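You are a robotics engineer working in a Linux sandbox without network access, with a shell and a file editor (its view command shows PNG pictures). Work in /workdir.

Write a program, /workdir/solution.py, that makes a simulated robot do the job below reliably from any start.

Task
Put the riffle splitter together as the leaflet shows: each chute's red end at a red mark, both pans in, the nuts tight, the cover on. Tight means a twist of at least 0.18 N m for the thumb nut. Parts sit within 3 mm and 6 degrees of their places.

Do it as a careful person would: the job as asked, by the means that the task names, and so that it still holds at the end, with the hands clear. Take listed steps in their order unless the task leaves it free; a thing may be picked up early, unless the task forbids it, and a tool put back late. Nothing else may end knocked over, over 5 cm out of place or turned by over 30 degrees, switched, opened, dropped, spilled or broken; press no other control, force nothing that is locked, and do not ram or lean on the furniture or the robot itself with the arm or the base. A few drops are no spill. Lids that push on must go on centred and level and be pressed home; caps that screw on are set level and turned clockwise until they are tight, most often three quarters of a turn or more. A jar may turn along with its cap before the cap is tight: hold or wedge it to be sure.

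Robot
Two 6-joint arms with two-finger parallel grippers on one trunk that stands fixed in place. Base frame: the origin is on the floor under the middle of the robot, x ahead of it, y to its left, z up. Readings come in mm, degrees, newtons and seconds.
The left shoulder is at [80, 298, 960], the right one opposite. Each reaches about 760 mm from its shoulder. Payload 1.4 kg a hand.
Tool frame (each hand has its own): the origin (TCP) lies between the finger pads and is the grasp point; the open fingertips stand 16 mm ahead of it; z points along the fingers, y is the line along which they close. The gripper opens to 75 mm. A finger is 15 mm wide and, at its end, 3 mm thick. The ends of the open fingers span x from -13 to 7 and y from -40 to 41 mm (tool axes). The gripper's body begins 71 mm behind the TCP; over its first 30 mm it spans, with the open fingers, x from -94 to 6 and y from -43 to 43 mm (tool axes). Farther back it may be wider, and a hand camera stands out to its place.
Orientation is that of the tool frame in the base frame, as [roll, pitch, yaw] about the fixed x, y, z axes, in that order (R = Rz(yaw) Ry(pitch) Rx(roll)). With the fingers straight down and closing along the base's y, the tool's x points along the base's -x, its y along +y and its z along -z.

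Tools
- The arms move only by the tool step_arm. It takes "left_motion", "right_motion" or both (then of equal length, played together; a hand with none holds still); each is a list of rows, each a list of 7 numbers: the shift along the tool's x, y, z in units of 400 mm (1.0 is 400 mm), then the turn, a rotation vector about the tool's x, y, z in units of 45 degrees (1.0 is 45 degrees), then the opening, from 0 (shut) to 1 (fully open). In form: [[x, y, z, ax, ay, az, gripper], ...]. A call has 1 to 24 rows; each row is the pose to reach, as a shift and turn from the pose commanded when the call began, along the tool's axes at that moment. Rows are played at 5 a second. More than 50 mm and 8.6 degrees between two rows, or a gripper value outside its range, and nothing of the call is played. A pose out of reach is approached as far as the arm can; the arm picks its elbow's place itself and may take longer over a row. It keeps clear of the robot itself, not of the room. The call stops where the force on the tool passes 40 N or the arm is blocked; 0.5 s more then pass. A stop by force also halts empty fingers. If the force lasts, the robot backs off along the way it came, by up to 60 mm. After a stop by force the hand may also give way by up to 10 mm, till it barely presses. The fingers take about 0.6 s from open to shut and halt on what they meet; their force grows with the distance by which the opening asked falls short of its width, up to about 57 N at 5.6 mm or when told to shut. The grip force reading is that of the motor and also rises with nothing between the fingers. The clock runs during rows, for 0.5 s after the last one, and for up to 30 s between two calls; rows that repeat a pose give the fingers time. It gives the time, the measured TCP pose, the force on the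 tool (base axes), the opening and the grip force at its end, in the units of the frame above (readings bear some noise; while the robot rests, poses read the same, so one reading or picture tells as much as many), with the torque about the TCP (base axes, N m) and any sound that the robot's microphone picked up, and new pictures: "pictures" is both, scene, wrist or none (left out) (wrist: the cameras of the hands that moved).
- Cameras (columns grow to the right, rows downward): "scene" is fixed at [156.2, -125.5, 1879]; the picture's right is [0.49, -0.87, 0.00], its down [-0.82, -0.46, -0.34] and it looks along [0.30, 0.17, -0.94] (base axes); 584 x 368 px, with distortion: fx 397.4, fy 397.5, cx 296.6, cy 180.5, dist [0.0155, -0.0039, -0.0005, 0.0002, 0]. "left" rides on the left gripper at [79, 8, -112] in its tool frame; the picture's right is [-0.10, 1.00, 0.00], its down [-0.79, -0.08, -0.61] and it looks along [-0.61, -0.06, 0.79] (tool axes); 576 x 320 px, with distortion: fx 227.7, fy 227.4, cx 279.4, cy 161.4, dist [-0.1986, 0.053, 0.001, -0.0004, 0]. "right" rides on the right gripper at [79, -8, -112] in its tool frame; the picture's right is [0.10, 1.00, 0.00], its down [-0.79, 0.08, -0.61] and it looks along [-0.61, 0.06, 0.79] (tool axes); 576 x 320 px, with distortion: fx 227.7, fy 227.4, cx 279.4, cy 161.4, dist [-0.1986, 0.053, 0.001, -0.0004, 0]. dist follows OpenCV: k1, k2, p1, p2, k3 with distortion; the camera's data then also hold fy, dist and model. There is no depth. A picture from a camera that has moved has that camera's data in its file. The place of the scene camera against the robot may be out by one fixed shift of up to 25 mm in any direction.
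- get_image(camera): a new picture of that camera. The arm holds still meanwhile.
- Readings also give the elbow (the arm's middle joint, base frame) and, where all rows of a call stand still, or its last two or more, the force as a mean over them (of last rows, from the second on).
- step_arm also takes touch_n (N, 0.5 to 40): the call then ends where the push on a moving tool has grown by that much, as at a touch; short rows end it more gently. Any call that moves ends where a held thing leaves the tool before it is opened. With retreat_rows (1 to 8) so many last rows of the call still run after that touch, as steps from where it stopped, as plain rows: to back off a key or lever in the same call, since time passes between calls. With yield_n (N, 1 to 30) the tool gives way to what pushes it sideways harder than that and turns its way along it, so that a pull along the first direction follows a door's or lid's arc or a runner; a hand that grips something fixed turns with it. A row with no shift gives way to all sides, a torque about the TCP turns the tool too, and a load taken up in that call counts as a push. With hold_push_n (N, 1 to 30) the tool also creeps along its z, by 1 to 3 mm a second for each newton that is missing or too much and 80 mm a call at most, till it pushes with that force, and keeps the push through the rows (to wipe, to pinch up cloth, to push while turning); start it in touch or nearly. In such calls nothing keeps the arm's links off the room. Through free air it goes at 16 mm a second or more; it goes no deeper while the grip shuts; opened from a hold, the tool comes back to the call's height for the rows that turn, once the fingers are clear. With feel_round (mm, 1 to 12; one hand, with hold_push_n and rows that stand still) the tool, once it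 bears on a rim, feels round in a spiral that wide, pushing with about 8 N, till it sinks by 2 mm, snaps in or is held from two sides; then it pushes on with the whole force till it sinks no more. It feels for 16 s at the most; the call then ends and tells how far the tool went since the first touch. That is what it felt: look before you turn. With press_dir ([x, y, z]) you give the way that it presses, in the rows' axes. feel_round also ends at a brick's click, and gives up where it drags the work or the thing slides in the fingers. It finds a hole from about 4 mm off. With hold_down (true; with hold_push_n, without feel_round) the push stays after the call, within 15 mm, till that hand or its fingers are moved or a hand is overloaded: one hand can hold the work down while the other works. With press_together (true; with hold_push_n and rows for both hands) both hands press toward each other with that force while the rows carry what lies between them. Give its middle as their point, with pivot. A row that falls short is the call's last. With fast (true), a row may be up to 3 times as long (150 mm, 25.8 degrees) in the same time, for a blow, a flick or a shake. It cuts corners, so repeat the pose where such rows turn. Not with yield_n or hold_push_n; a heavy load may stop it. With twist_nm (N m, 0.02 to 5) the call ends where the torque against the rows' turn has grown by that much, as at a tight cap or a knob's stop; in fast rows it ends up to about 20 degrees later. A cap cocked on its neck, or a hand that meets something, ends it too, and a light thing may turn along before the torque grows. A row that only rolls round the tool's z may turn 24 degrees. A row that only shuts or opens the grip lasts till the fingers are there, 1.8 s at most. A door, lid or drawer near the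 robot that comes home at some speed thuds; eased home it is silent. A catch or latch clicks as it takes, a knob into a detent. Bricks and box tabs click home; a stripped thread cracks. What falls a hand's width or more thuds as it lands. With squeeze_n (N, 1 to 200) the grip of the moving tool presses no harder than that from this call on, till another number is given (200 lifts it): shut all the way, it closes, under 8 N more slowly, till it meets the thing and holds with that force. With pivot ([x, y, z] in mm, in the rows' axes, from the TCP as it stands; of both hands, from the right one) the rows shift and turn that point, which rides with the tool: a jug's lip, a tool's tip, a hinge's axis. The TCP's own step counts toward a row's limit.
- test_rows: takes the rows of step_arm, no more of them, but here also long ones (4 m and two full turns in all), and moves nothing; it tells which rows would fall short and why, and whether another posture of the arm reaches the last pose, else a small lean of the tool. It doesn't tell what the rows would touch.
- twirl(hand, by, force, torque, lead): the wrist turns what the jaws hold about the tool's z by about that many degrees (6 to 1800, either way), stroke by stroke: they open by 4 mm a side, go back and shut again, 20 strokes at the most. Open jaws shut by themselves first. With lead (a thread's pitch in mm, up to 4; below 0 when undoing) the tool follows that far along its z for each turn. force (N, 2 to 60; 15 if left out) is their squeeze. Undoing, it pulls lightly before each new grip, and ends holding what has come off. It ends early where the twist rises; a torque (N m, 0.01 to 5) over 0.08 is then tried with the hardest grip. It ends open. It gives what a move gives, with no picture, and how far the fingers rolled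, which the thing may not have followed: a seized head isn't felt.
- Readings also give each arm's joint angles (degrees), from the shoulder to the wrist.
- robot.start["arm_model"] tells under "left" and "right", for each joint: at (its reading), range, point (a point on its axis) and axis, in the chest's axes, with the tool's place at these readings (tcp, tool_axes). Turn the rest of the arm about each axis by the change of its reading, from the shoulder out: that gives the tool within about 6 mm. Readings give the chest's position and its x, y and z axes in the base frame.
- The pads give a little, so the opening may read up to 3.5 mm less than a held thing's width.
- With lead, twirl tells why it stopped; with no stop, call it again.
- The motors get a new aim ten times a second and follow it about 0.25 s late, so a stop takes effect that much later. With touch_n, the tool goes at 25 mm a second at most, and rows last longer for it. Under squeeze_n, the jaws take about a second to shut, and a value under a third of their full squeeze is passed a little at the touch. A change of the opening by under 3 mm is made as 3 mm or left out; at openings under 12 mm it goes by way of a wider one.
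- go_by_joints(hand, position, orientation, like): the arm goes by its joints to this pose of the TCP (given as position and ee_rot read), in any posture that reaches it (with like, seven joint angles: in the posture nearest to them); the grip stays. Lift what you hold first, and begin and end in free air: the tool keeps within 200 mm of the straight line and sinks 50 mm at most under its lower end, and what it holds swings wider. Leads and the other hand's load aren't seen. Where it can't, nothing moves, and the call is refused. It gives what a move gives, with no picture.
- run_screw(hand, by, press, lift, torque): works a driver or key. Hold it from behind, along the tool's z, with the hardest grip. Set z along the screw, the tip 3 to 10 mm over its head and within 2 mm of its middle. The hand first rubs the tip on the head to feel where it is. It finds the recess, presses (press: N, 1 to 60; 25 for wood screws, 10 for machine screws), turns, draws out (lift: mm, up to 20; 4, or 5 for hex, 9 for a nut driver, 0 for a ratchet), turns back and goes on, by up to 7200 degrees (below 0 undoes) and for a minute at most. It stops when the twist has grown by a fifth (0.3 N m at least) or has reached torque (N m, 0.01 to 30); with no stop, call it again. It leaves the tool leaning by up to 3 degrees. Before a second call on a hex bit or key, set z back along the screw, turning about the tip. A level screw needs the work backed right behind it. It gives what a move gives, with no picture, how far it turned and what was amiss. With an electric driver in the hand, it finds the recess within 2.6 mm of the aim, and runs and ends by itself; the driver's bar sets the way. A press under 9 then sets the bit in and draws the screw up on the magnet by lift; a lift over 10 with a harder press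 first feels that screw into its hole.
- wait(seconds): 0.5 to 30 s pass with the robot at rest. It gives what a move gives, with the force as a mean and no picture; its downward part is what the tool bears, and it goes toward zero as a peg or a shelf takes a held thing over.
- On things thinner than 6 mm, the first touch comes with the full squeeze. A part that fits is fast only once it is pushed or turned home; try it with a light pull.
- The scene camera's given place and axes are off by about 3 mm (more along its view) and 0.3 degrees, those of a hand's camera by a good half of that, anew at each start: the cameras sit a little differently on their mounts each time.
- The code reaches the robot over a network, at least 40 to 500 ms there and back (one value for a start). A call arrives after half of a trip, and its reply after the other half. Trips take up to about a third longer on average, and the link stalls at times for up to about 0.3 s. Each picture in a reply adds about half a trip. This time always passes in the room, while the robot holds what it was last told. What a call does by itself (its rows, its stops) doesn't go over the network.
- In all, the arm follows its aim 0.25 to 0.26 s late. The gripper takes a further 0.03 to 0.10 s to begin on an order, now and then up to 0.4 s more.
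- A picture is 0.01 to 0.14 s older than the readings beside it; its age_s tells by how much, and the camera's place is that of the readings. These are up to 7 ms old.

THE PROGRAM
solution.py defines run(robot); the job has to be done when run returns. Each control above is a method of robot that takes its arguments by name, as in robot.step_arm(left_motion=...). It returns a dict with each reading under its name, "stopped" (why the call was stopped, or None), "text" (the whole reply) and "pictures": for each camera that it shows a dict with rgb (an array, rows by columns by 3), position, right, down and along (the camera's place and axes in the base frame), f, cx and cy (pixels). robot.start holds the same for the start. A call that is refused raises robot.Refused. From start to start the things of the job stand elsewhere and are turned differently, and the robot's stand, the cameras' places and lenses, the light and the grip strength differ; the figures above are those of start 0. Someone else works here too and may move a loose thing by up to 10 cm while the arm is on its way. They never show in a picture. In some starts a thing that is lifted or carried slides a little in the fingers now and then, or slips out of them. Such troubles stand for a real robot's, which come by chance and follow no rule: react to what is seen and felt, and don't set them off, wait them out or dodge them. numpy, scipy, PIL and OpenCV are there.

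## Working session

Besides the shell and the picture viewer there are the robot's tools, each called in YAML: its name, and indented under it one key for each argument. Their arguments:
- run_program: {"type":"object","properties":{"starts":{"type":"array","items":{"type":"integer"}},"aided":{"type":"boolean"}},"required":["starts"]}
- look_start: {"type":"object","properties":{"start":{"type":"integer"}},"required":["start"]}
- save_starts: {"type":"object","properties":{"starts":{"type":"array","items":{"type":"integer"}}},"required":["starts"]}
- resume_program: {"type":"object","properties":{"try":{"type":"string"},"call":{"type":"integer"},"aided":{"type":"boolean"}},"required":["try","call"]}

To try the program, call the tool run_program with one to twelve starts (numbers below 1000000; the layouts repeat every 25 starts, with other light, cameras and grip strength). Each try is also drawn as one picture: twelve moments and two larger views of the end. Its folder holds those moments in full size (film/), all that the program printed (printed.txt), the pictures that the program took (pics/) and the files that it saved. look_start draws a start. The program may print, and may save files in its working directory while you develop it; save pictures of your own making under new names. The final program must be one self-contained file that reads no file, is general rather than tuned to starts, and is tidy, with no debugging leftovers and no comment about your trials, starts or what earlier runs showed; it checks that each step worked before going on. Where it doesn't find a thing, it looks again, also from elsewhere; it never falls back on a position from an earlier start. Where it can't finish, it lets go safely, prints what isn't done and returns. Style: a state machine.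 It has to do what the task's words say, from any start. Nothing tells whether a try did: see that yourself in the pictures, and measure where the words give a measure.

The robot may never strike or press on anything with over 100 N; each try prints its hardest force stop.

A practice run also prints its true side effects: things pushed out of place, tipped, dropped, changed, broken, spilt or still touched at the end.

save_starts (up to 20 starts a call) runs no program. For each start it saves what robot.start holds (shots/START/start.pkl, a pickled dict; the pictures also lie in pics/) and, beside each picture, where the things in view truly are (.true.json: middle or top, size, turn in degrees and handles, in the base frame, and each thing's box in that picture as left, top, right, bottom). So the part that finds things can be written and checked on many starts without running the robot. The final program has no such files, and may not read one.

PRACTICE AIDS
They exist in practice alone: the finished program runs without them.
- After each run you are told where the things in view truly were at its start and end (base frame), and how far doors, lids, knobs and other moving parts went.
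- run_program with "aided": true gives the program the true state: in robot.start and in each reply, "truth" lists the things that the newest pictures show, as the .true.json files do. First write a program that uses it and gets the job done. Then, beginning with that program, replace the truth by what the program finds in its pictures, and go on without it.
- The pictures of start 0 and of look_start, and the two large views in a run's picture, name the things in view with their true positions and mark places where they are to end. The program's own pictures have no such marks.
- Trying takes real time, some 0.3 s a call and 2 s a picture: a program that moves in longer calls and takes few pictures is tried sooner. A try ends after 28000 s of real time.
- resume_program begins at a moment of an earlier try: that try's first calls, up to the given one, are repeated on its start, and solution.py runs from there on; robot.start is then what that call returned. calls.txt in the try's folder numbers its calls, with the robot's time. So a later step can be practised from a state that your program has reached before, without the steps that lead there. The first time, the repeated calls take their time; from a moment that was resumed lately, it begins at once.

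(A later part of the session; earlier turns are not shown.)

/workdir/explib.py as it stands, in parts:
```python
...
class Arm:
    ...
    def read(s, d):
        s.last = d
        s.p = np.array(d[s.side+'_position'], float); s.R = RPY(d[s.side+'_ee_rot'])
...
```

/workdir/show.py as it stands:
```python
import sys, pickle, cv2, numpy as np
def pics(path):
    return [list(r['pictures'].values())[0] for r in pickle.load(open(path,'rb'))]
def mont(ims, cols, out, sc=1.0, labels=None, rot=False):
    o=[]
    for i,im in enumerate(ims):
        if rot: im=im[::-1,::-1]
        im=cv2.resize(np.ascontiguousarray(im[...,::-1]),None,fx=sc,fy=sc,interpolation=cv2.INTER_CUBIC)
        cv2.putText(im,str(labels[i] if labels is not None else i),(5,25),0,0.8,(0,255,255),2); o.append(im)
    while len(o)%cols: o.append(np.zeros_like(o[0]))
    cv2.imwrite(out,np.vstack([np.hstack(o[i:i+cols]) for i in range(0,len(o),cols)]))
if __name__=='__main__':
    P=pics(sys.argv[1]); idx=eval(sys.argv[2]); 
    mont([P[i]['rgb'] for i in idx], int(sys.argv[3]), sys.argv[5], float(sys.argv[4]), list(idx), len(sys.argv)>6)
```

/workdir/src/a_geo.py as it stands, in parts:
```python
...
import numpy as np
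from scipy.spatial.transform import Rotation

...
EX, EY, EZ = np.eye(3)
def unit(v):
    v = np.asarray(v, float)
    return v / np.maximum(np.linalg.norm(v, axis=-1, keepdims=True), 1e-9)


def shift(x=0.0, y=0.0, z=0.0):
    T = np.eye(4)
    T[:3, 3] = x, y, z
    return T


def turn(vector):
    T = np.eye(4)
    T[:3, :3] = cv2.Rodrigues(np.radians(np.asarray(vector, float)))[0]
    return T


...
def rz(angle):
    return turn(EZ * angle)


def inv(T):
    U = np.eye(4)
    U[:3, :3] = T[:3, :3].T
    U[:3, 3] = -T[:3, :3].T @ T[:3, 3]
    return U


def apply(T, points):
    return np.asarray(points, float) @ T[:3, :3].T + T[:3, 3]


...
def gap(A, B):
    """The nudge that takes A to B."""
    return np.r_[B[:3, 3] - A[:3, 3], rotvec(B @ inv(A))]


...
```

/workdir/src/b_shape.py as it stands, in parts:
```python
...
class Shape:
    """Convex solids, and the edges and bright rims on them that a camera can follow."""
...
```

View /workdir/tmp/a.png

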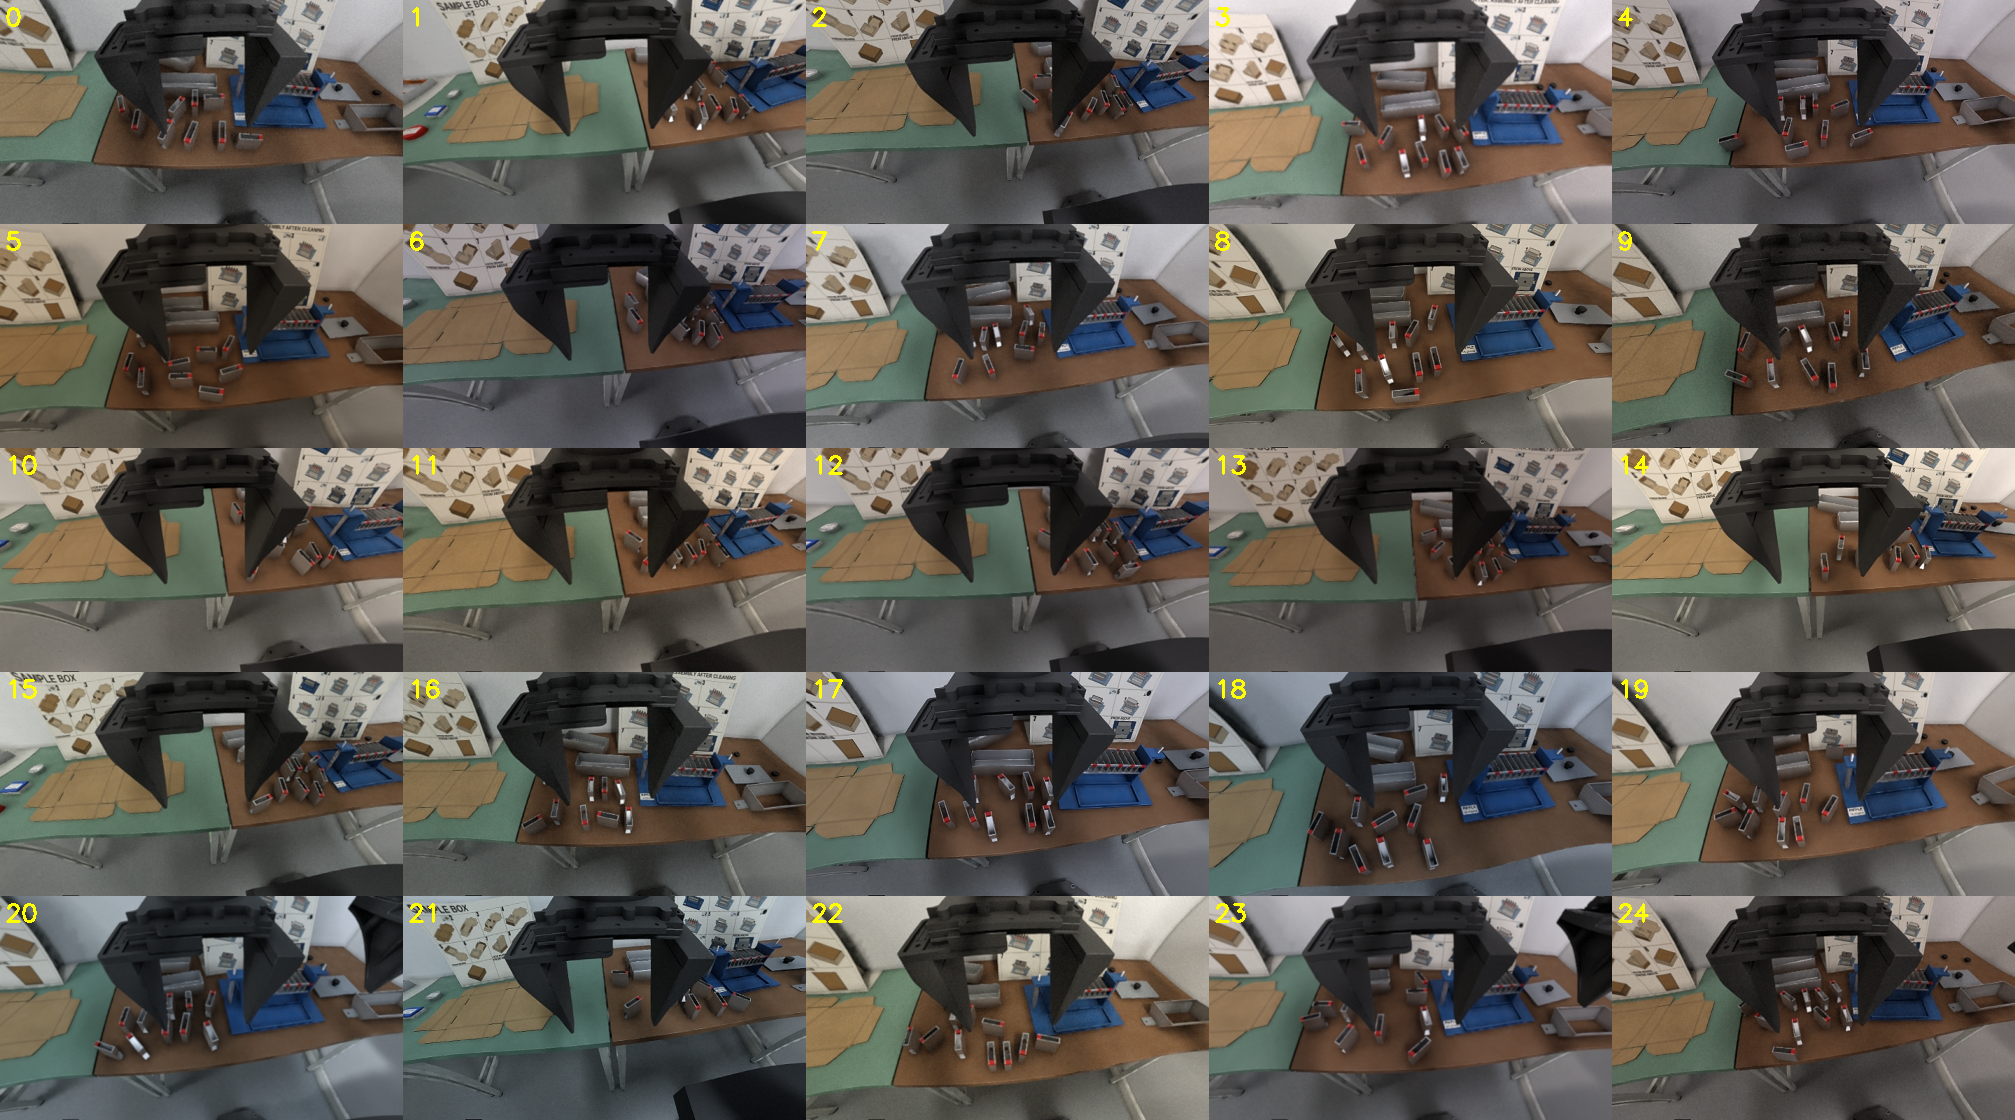

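View /workdir/tmp/b.png

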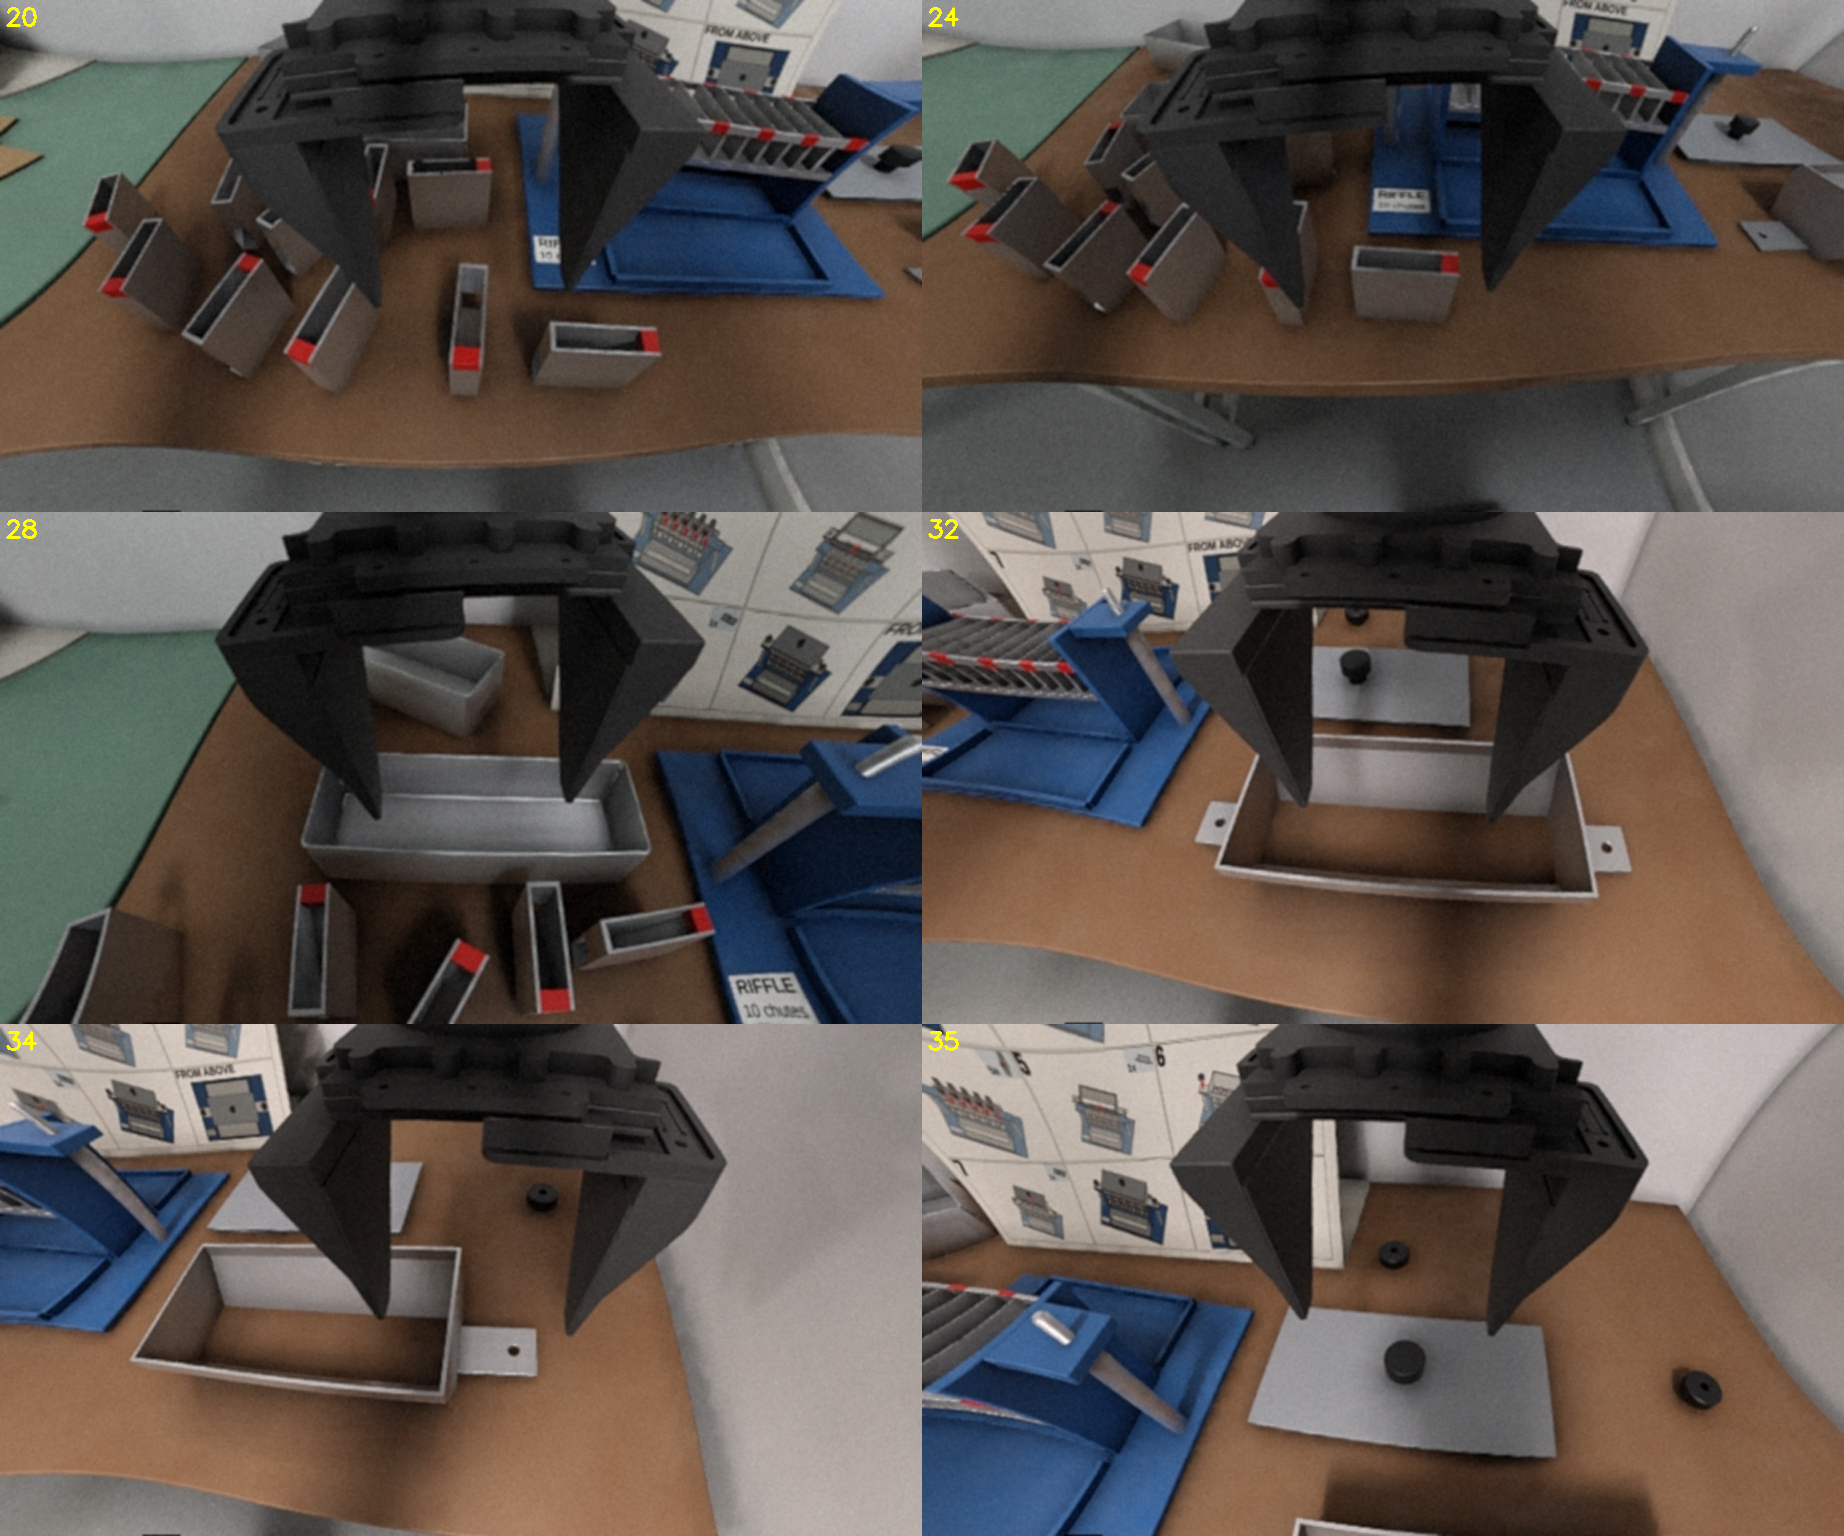

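```bash
cd /workdir; cat > zoom.py <<'E'
import sys, cv2, numpy as np
from show import pics
def zoom(im, box, sc, gamma=0.8):
    im=im[::-1,::-1]; x0,y0,x1,y1=box
    c=cv2.resize(np.ascontiguousarray(im[y0:y1,x0:x1,::-1]),None,fx=sc,fy=sc,interpolation=cv2.INTER_CUBIC)
    return (255*(c/255.)**gamma).astype(np.uint8)
if __name__=='__main__':
    P=pics(sys.argv[1]); o=[zoom(P[i]['rgb'],b,float(sys.argv[3])) for i,b in eval(sys.argv[2])]
    w=max(a.shape[1] for a in o)
    cv2.imwrite('tmp/z.png',np.vstack([np.pad(a,((0,4),(0,w-a.shape[1]),(0,0))) for a in o]))
E
python3 zoom.py runs/005_start0/log.pkl "[(28,(150,200,470,320)),(17,(130,50,450,230))]" 5.5
```

```text
(no output)
```

View /workdir/tmp/z.png

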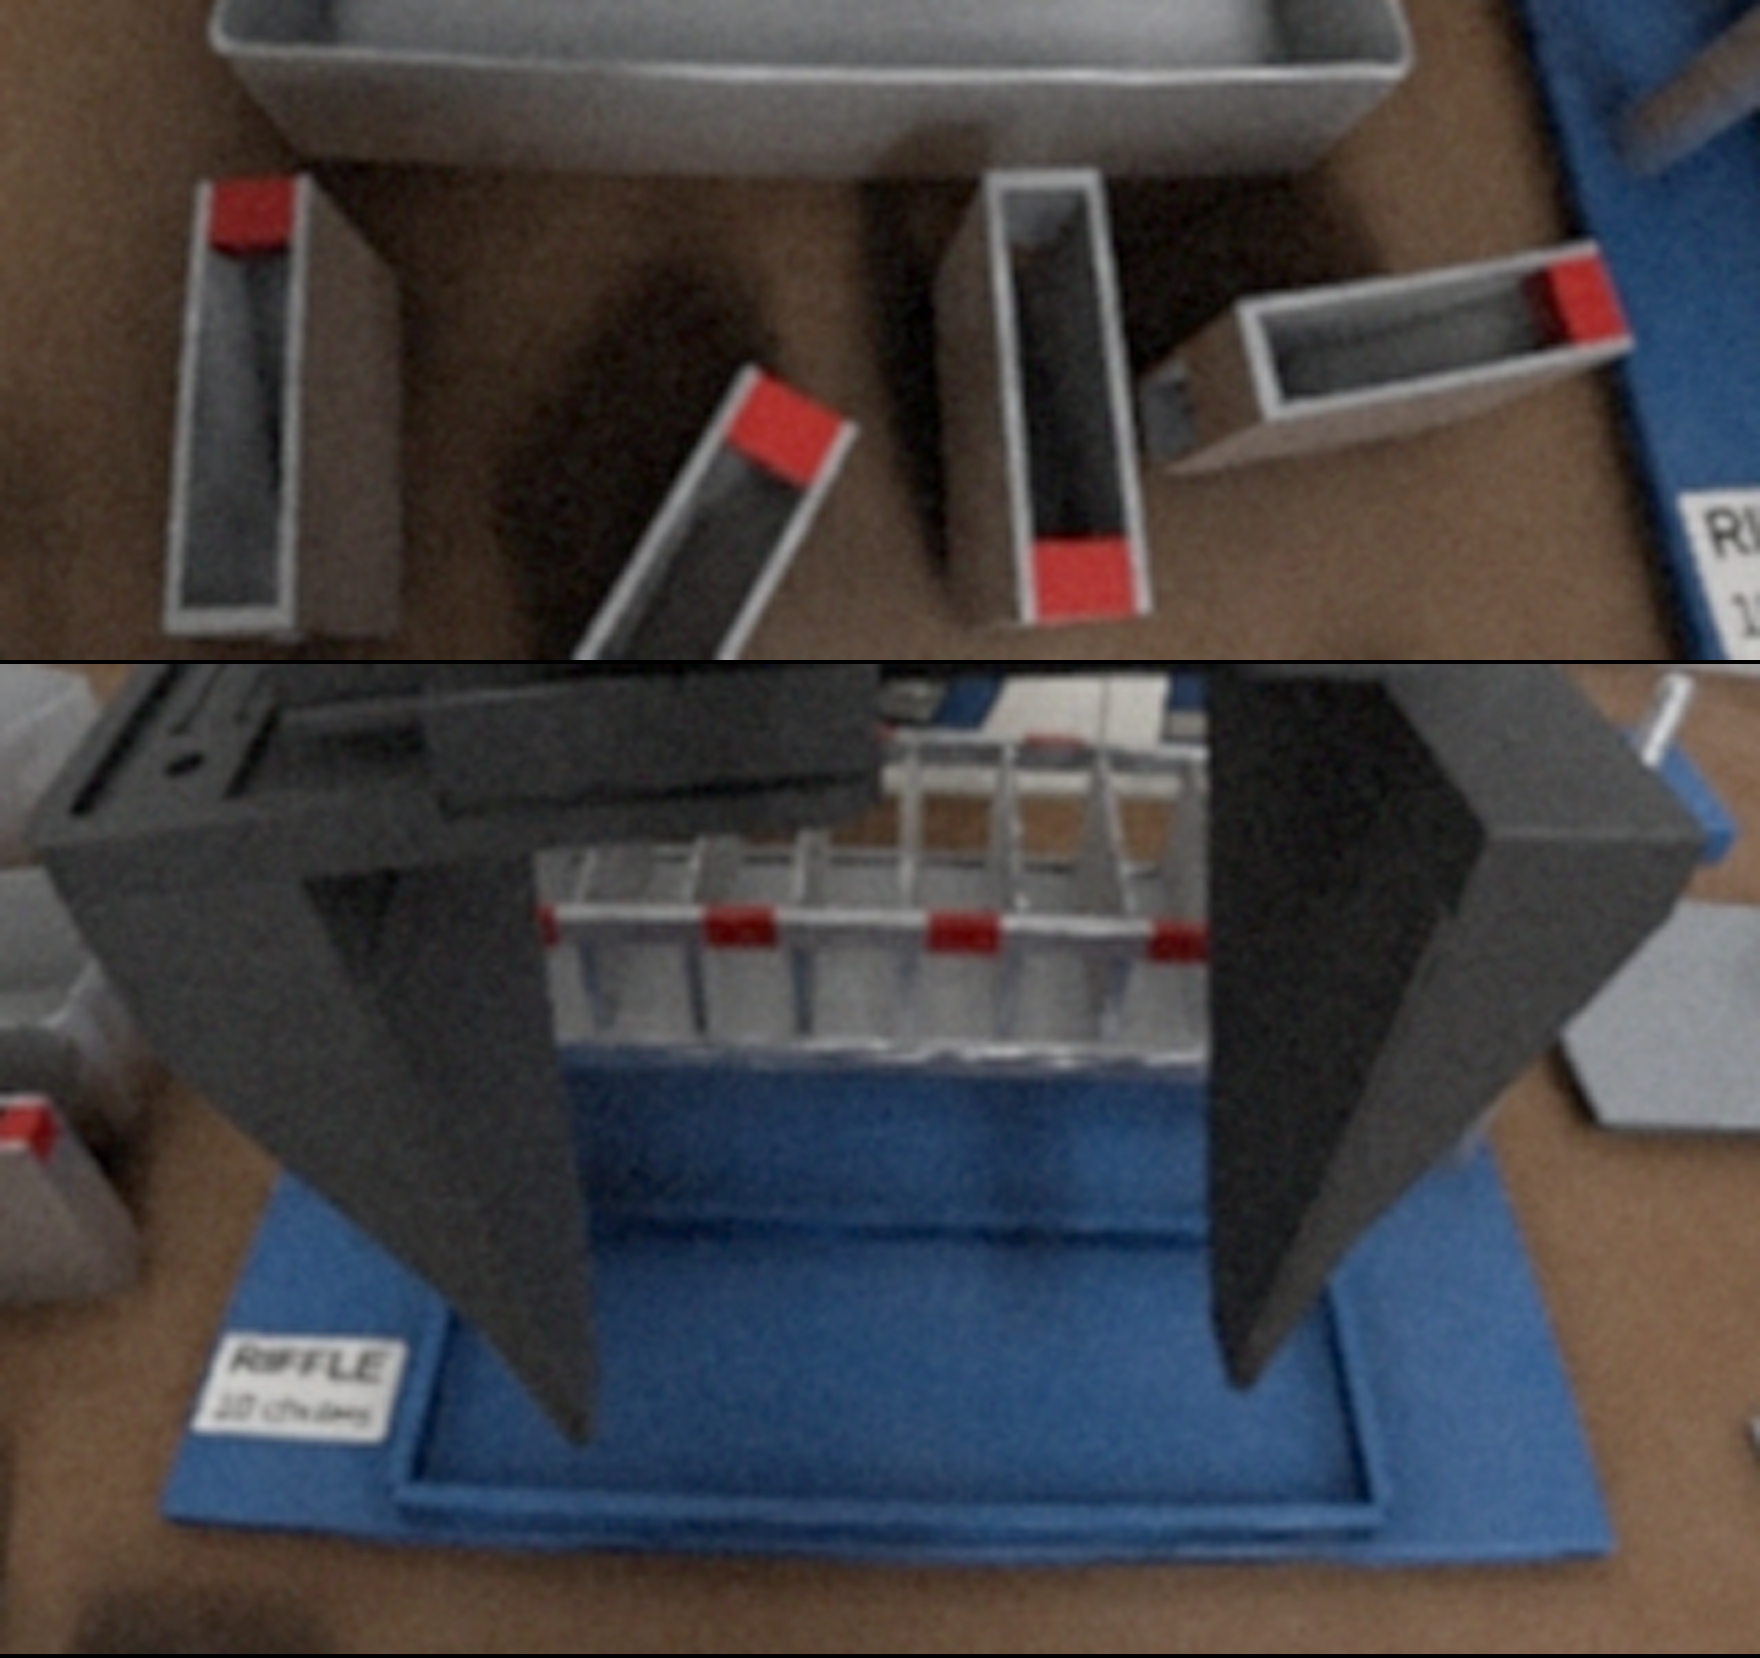

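```bash
cd /workdir; cat > src/c_parts.py <<'E'
# ---------------------------------------------------------------- the parts
# Each part has its origin in the middle of its underside, z up. The frame, the pans, the hopper and
# the cover are long in y; a chute is long in x, with its red end toward +x.

D = dict(base_x=100, base_y=142, base_z=4.8, wall_x=29, wall_in=90, wall_out=94.5, wall_z=112, shelf_x=15,
         shelf_y=142, shelf_z=112.5, shelf_t=5, stud_y=129.5, stud_r=3, stud_z=131, pitch=18, div_x=27, div_z=87.5,
         floor_z=60, floor_x=28, rail_in=27, rail_out=31, rail_lo=86, rail_z=92, mark=6,
         chute_x=26, chute_y=7, chute_z=50, chute_rim=6.25, chute_end=25.2, red_in=17.5, red_y=5.5, red_z=44,
         pan_x=30, pan_y=87, pan_z=42, pan_bx=26, pan_by=83, pan_rim=0.6,
         hop_x=46, hop_y=92, hop_z=46, hop_bx=28, hop_by=92, hop_rim=0.8, ear_x=15, ear_y=142, ear_z=2, hole=129.5,
         cov_x=47, cov_y=95, cov_z=7, cov_t=2, knob_r=11, knob_lo=21, knob_z=33, nut_r=13, nut_z=16, nut_lo=6)


def frame_shape(d=D):
    s = Shape()
    s.box((-d['base_x'], d['base_x']), (-d['base_y'], d['base_y']), (0, d['base_z']), BLUE)
    s.box((-d['floor_x'], d['floor_x']), (-d['wall_in'], d['wall_in']), (d['floor_z'] - 3, d['floor_z']), STEEL)
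    for k in (1, -1):
        s.box((-d['wall_x'], d['wall_x']), (k * d['wall_in'], k * d['wall_out']), (d['base_z'], d['wall_z']), BLUE)
        s.box((-d['shelf_x'], d['shelf_x']), (k * d['wall_out'], k * d['shelf_y']),
              (d['shelf_z'] - d['shelf_t'], d['shelf_z']), BLUE)
        s.rod((0, k * d['stud_y'], d['shelf_z']), (0, k * d['stud_y'], d['stud_z']), d['stud_r'], STEEL)
        s.rod((0, k * d['stud_y'], 5), (0, k * d['stud_y'], 107), 4, STEEL, False)
        s.box((k * d['rail_in'], k * d['rail_out']), (-d['wall_in'], d['wall_in']), (d['rail_lo'], d['rail_z']), STEEL, False)
        for i in range(5):
            y = k * d['pitch'] * (4.5 - 2 * i)
            s.box((k * (d['rail_in'] - .2), k * (d['rail_out'] + .2)), (y - d['mark'], y + d['mark']),
                  (d['rail_lo'] - .2, d['rail_z'] + .2), RED)
    for i in range(-4, 5):
        y = d['pitch'] * i
        s.box((-d['div_x'], d['div_x']), (y - .75, y + .75), (d['floor_z'], d['div_z']), STEEL, False)
        s.rim((-24, y, d['div_z']), (24, y, d['div_z']))
    return s


def chute_shape(d=D):
    s = Shape()
    x, y, z = d['chute_x'], d['chute_y'], d['chute_z']
    s.box((-x, x), (-y, y), (0, z - 1.5), STEEL)
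    s.box((d['red_in'], x + .1), (-d['red_y'], d['red_y']), (d['red_z'], z), RED)
    for k in (1, -1):
        s.rim((-24, k * d['chute_rim'], z), (16, k * d['chute_rim'], z))
    s.rim((-d['chute_end'], -4, z), (-d['chute_end'], 4, z))
    return s


def rimmed(s, x, y, z):
    for k in (1, -1):
        s.rim((k * x, 3 - y, z), (k * x, y - 3, z))
        s.rim((3 - x, k * y, z), (x - 3, k * y, z))
    return s


def pan_shape(d=D):
    s = Shape()
    s.tub((d['pan_bx'], d['pan_by']), (d['pan_x'], d['pan_y']), d['pan_z'] - .1, 1.2)
    s.box((-d['pan_bx'], d['pan_bx']), (-d['pan_by'], d['pan_by']), (0, 1), STEEL, False)
    return rimmed(s, d['pan_x'] - d['pan_rim'], d['pan_y'] - d['pan_rim'], d['pan_z'])


def hopper_shape(d=D):
    s = Shape()
    s.tub((d['hop_bx'], d['hop_by']), (d['hop_x'], d['hop_y']), d['hop_z'] - .1, 1.6)
    for k in (1, -1):
        s.box((-d['ear_x'], d['ear_x']), (k * d['hop_by'], k * d['ear_y']), (0, d['ear_z']), STEEL)
    return rimmed(s, d['hop_x'] - d['hop_rim'], d['hop_y'] - d['hop_rim'], d['hop_z'])


def cover_shape(d=D):
    s = Shape()
    s.box((-d['cov_x'], d['cov_x']), (-d['cov_y'], d['cov_y']), (d['cov_z'] - d['cov_t'], d['cov_z']), STEEL)
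    s.rod((0, 0, d['knob_lo']), (0, 0, d['knob_z']), d['knob_r'], BLACK)
    s.rod((0, 0, d['cov_z']), (0, 0, d['knob_lo']), 6, BLACK, False)
    return s


def nut_shape(d=D):
    s = Shape()
    s.rod((0, 0, d['nut_lo']), (0, 0, d['nut_z']), d['nut_r'], BLACK)
    s.rod((0, 0, 0), (0, 0, d['nut_lo']), 7, BLACK, False)
    return s


BUILD = dict(frame=frame_shape, chute=chute_shape, pan=pan_shape, hopper=hopper_shape, cover=cover_shape, nut=nut_shape)
SHAPES = {kind: build() for kind, build in BUILD.items()}


def finger_corners(width, side):
    """Corners of a finger's hull in the tool frame."""
    steps = ((16, -3, 3), (-10, -27, 7.6), (-40, -55, 19.6), (-55, -94, 25), (-71, -94, 25))
    return np.array([(x, side * (width / 2 + y), z) for z, back, thick in steps for x in (6, back) for y in (0, thick)])


E
cat > src/e_view.py <<'E'
# ---------------------------------------------------------------- pictures

MIXES = np.array([[-1, 0, 1], [1, -1.3, .3], [-.8, -.2, 0], [.1, .45, .45], [.3, .4, .3]], np.float32)
RANK = np.zeros((5, 6))       # how strongly each material shows in each mix, as far as that is certain
RANK[HUE, [BLUE, STEEL, BENCH]] = 3, 2, 1


class View:
    """A picture of a hand camera: its lens, its colours and which pixels the hand leaves free."""

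    def __init__(self, picture, mount, width):
        self.lens = np.array([[picture['f'], 0, picture['cx']], [0, picture.get('fy', picture['f']), picture['cy']],
                              [0, 0, 1]])
        self.dist = np.array(picture.get('dist', np.zeros(5)), float)
        rgb = picture['rgb'].astype(np.float32)
        self.size = rgb.shape[1::-1]
        hand = np.zeros(rgb.shape[:2], np.uint8)
        body = np.array([(x, y, z) for x in (-94, 8) for y in (-45, 45) for z in (-69, -110)], float)
        rack = np.array([(x, y, z) for x in (-94, 6) for y in (-40, 40) for z in (-52, -71)], float)
        for corners in (finger_corners(width, 1), finger_corners(width, -1), body, rack):
            between = np.linspace(corners[:, None], corners[None], 6).reshape(-1, 3)
            seen = apply(inv(mount), between)
            pixels = self.project(seen[seen[:, 2] > 0.4 * np.linalg.norm(seen, axis=1)])
            cv2.fillConvexPoly(hand, cv2.convexHull(pixels.round().astype(np.int32)), 1)
        grey = np.median(rgb[cv2.erode(hand, np.ones((25, 25), np.uint8)) > 0], axis=0) + 1
        self.rgb = rgb * (grey.mean() / grey)
        self.free = cv2.distanceTransform(1 - hand, cv2.DIST_L2, 3)
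        self.mixes = cv2.GaussianBlur(self.rgb, (0, 0), 0.6)

    def project(self, points):
        xy = points[:, :2] / np.maximum(points[:, 2:], 1e-3)
        x, y = xy.T
        k1, k2, p1, p2, k3 = self.dist
        r = x * x + y * y
        bent = xy * (1 + r * (k1 + r * (k2 + r * k3)))[:, None]
        bent += np.c_[2 * p1 * x * y + p2 * (r + 2 * x * x), p1 * (r + 2 * y * y) + 2 * p2 * x * y]
        return bent * np.diag(self.lens)[:2] + self.lens[:2, 2]

    def slopes(self, points):
        """Pixels per mm along the camera's axes."""
        return np.stack([(self.project(points + 0.1 * e) - self.project(points)) / 0.1 for e in np.eye(3)], -1)

    def rays(self, pixels):
        xy = cv2.undistortPointsIter(np.asarray(pixels, float).reshape(-1, 1, 2), self.lens, self.dist, None, None,
                                     (cv2.TERM_CRITERIA_COUNT, 20, 0)).reshape(-1, 2)
        return unit(np.c_[xy, np.ones(len(xy))])

    def sample(self, image, pixels):
        return cv2.remap(image, pixels.astype(np.float32), None, cv2.INTER_LINEAR, borderMode=cv2.BORDER_REPLICATE)

    def open_at(self, pixels):
        """Whether pixels lie in the picture and clear of the hand."""
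        inside = ((pixels > 2) & (pixels < np.array(self.size) - 3)).all(-1)
        return inside & (self.sample(self.free, np.clip(pixels, -1, 1e4).reshape(len(pixels), -1, 2))
                         .reshape(inside.shape) > 2.5)

    def responses(self, pixels, normals, kinds, reach):
        """How strongly the expected edge shows at each half pixel along each normal."""
        steps = np.arange(-reach - 3, reach + 3.1, 0.5)
        grid = pixels[:, None] + steps[None, :, None] * normals[:, None]
        along = normals[:, None, ::-1] * [1, -1]
        colours = sum(self.sample(self.mixes, grid + k * along) for k in (-2, -0.7, 0.7, 2)) / 4
        level = gaussian_filter1d(colours.mean(-1), 4, axis=1) + 30
        signal = np.einsum('nsc,nc->ns', colours, MIXES[kinds])
        step = gaussian_filter1d(signal, 1.4, axis=1, order=1) * -6
        soft = gaussian_filter1d(signal, 0.8, axis=1)
        ridge = np.minimum(soft - np.roll(soft, 4, 1), soft - np.roll(soft, -4, 1))
        ridge = np.minimum(gaussian_filter1d(signal, 1.6, axis=1, order=2) * -12, 3 * ridge)
        response = np.where(kinds[:, None] == RIDGE, ridge, np.where(kinds[:, None] == LIGHT, np.abs(step), step))
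        return steps[6:-6], (response / level * self.open_at(grid))[:, 6:-6]


E
cat > src/d_kin.py <<'E'
# ---------------------------------------------------------------- kinematics

LIMITS = np.array([[-148, 173], [-88, 118], [27, 175], [-88, 88], [2, 178], [-118, 118]], float)
UPPER_ARM, FOREARM, FOREARM_RISE, WRIST_DROP = 264.0, 245.0, 60.0, 74.0
WRIST_TO_TCP = np.array([44.0, 0, 166.3])
DOWN = np.diag([-1.0, 1, -1, 1])      # fingers down, camera toward the robot


def chain(sign, q):
    """Tool pose in the base frame, and each joint's axis and a point on it; sign is 1 left and -1 right."""
    links = ((shift(60, 300 * sign, 960), -sign * EZ, 0), (shift(20), EY, 0), (shift(z=UPPER_ARM), EY, 90),
             (shift(FOREARM, 0, FOREARM_RISE), EY, 90), (shift(z=-WRIST_DROP), sign * EX, 90), (shift(), sign * EZ, 0))
    T, axes, points = np.eye(4), [], []
    for (link, axis, zero), angle in zip(links, q):
        T = T @ link
        axes.append(T[:3, :3] @ axis)
        points.append(T[:3, 3])
        T = T @ turn(axis * (angle - zero))
    return T @ DOWN @ shift(*WRIST_TO_TCP), np.array(axes), np.array(points)


def joints_for(sign, T):
    """Joint angles for a tool pose in the base frame; None beyond the arm's length."""
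    wrist = apply(T, -WRIST_TO_TCP) - [60, 300 * sign, 960]
    heading = np.degrees(np.arctan2(wrist[1], wrist[0]))
    R = rz(-heading) @ T @ DOWN
    pitch, side, roll = np.arctan2(R[0, 2], R[2, 2]), np.arcsin(np.clip(-R[1, 2], -1, 1)), np.arctan2(R[1, 0], R[1, 1])
    out = np.hypot(*wrist[:2]) - 20 + WRIST_DROP * np.sin(pitch)
    up = wrist[2] + WRIST_DROP * np.cos(pitch)
    fore = np.hypot(FOREARM, FOREARM_RISE)
    cosine = (out ** 2 + up ** 2 - UPPER_ARM ** 2 - fore ** 2) / (2 * UPPER_ARM * fore)
    if abs(cosine) > 1:
        return None
    bend = np.arccos(cosine)
    shoulder = np.arctan2(out, up) - np.arctan2(fore * np.sin(bend), UPPER_ARM + fore * cosine)
    elbow = bend + np.arctan2(FOREARM_RISE, FOREARM)
    return np.r_[-sign * heading, np.degrees([shoulder, elbow, pitch + np.pi - shoulder - elbow,
                                              np.pi / 2 + sign * side, sign * roll])]


def joint_room(q):
    """Degrees left to the nearest joint limit."""
    return -99.0 if q is None else float(np.minimum(q - LIMITS[:, 0], LIMITS[:, 1] - q).min())


def twists(axes, points):
    """Columns (shift of the origin, turn) per degree about each axis."""
    return np.vstack([np.cross(points, axes).T * np.radians(1), axes.T])


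def body_twists(T, own_axes=False):
    """Twists of the six nudges of a pose, along the outer axes or along its own."""
    R = T[:3, :3] if own_axes else np.eye(3)
    return np.hstack([np.vstack([R, np.zeros((3, 3))]), twists(R.T, np.tile(T[:3, 3], (3, 1)))])


E
sed -i 's/^from scipy.spatial.transform import Rotation/from scipy.ndimage import gaussian_filter1d\nfrom scipy.spatial.transform import Rotation/' src/a_geo.py
cat > dev.py <<'E'
import glob, pickle, sys, time, json, os
for _f in sorted(glob.glob('/workdir/src/*.py')): exec(compile(open(_f).read(), _f, 'exec'))
np.set_printoptions(precision=2, suppress=True, linewidth=200)
def cam_of(pic):
    T=np.eye(4); T[:3,:3]=Rotation.from_matrix(np.array([pic['right'],pic['down'],pic['along']]).T).as_matrix(); T[:3,3]=pic['position']; return T
def tool_of(rep,side):
    T=np.eye(4); T[:3,:3]=Rotation.from_euler('xyz',rep[side+'_ee_rot'],degrees=True).as_matrix(); T[:3,3]=rep[side+'_position']; return T
E
cat > t1.py <<'E'
exec(open('dev.py').read())
from show import mont
L=pickle.load(open('runs/007_start0/log.pkl','rb')); o=[]
for i in (0,2,3,6,8,10):
    r=L[i]; side=list(r['pictures'])[0]; p=r['pictures'][side]
    v=View(p,inv(tool_of(r,side))@cam_of(p),r[side+'_width'])
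    im=np.clip(v.rgb*1.3,0,255).astype(np.uint8); im[(v.free>0)&(v.free<1.2)]=(255,0,0); o.append(im)
    q=np.array(r[side+'_joint angles'])[[0,1,3,4,5,6]]; sg=1 if side=='left' else -1
    print(gap(chain(sg,q)[0],tool_of(r,side)), joints_for(sg,tool_of(r,side))-q)
mont(o,3,'tmp/a.png',1.1,None,True)
E
python3 t1.py
```

```text
[ 0.09  0.11  0.09  0.05 -0.07 -0.01] [-0.01 -0.03  0.05 -0.09  0.01 -0.05]
[-0.12 -0.07 -0.01  0.01  0.04  0.  ] [ 0.02  0.01 -0.04  0.08  0.03  0.  ]
[-0.2   0.32 -0.02 -0.02  0.03  0.04] [-0.05 -0.04  0.01  0.05 -0.02  0.01]
[ 0.11 -0.4  -0.44 -0.05  0.05 -0.05] [-0.05  0.04  0.02 -0.01  0.02 -0.04]
[ 0.19  0.03  0.17 -0.02 -0.05 -0.05] [ 0.03  0.02 -0.02 -0.04  0.08  0.02]
[ 0.09  0.13  0.07 -0.02 -0.05  0.05] [ 0.01 -0.    0.02 -0.06 -0.02 -0.04]
```

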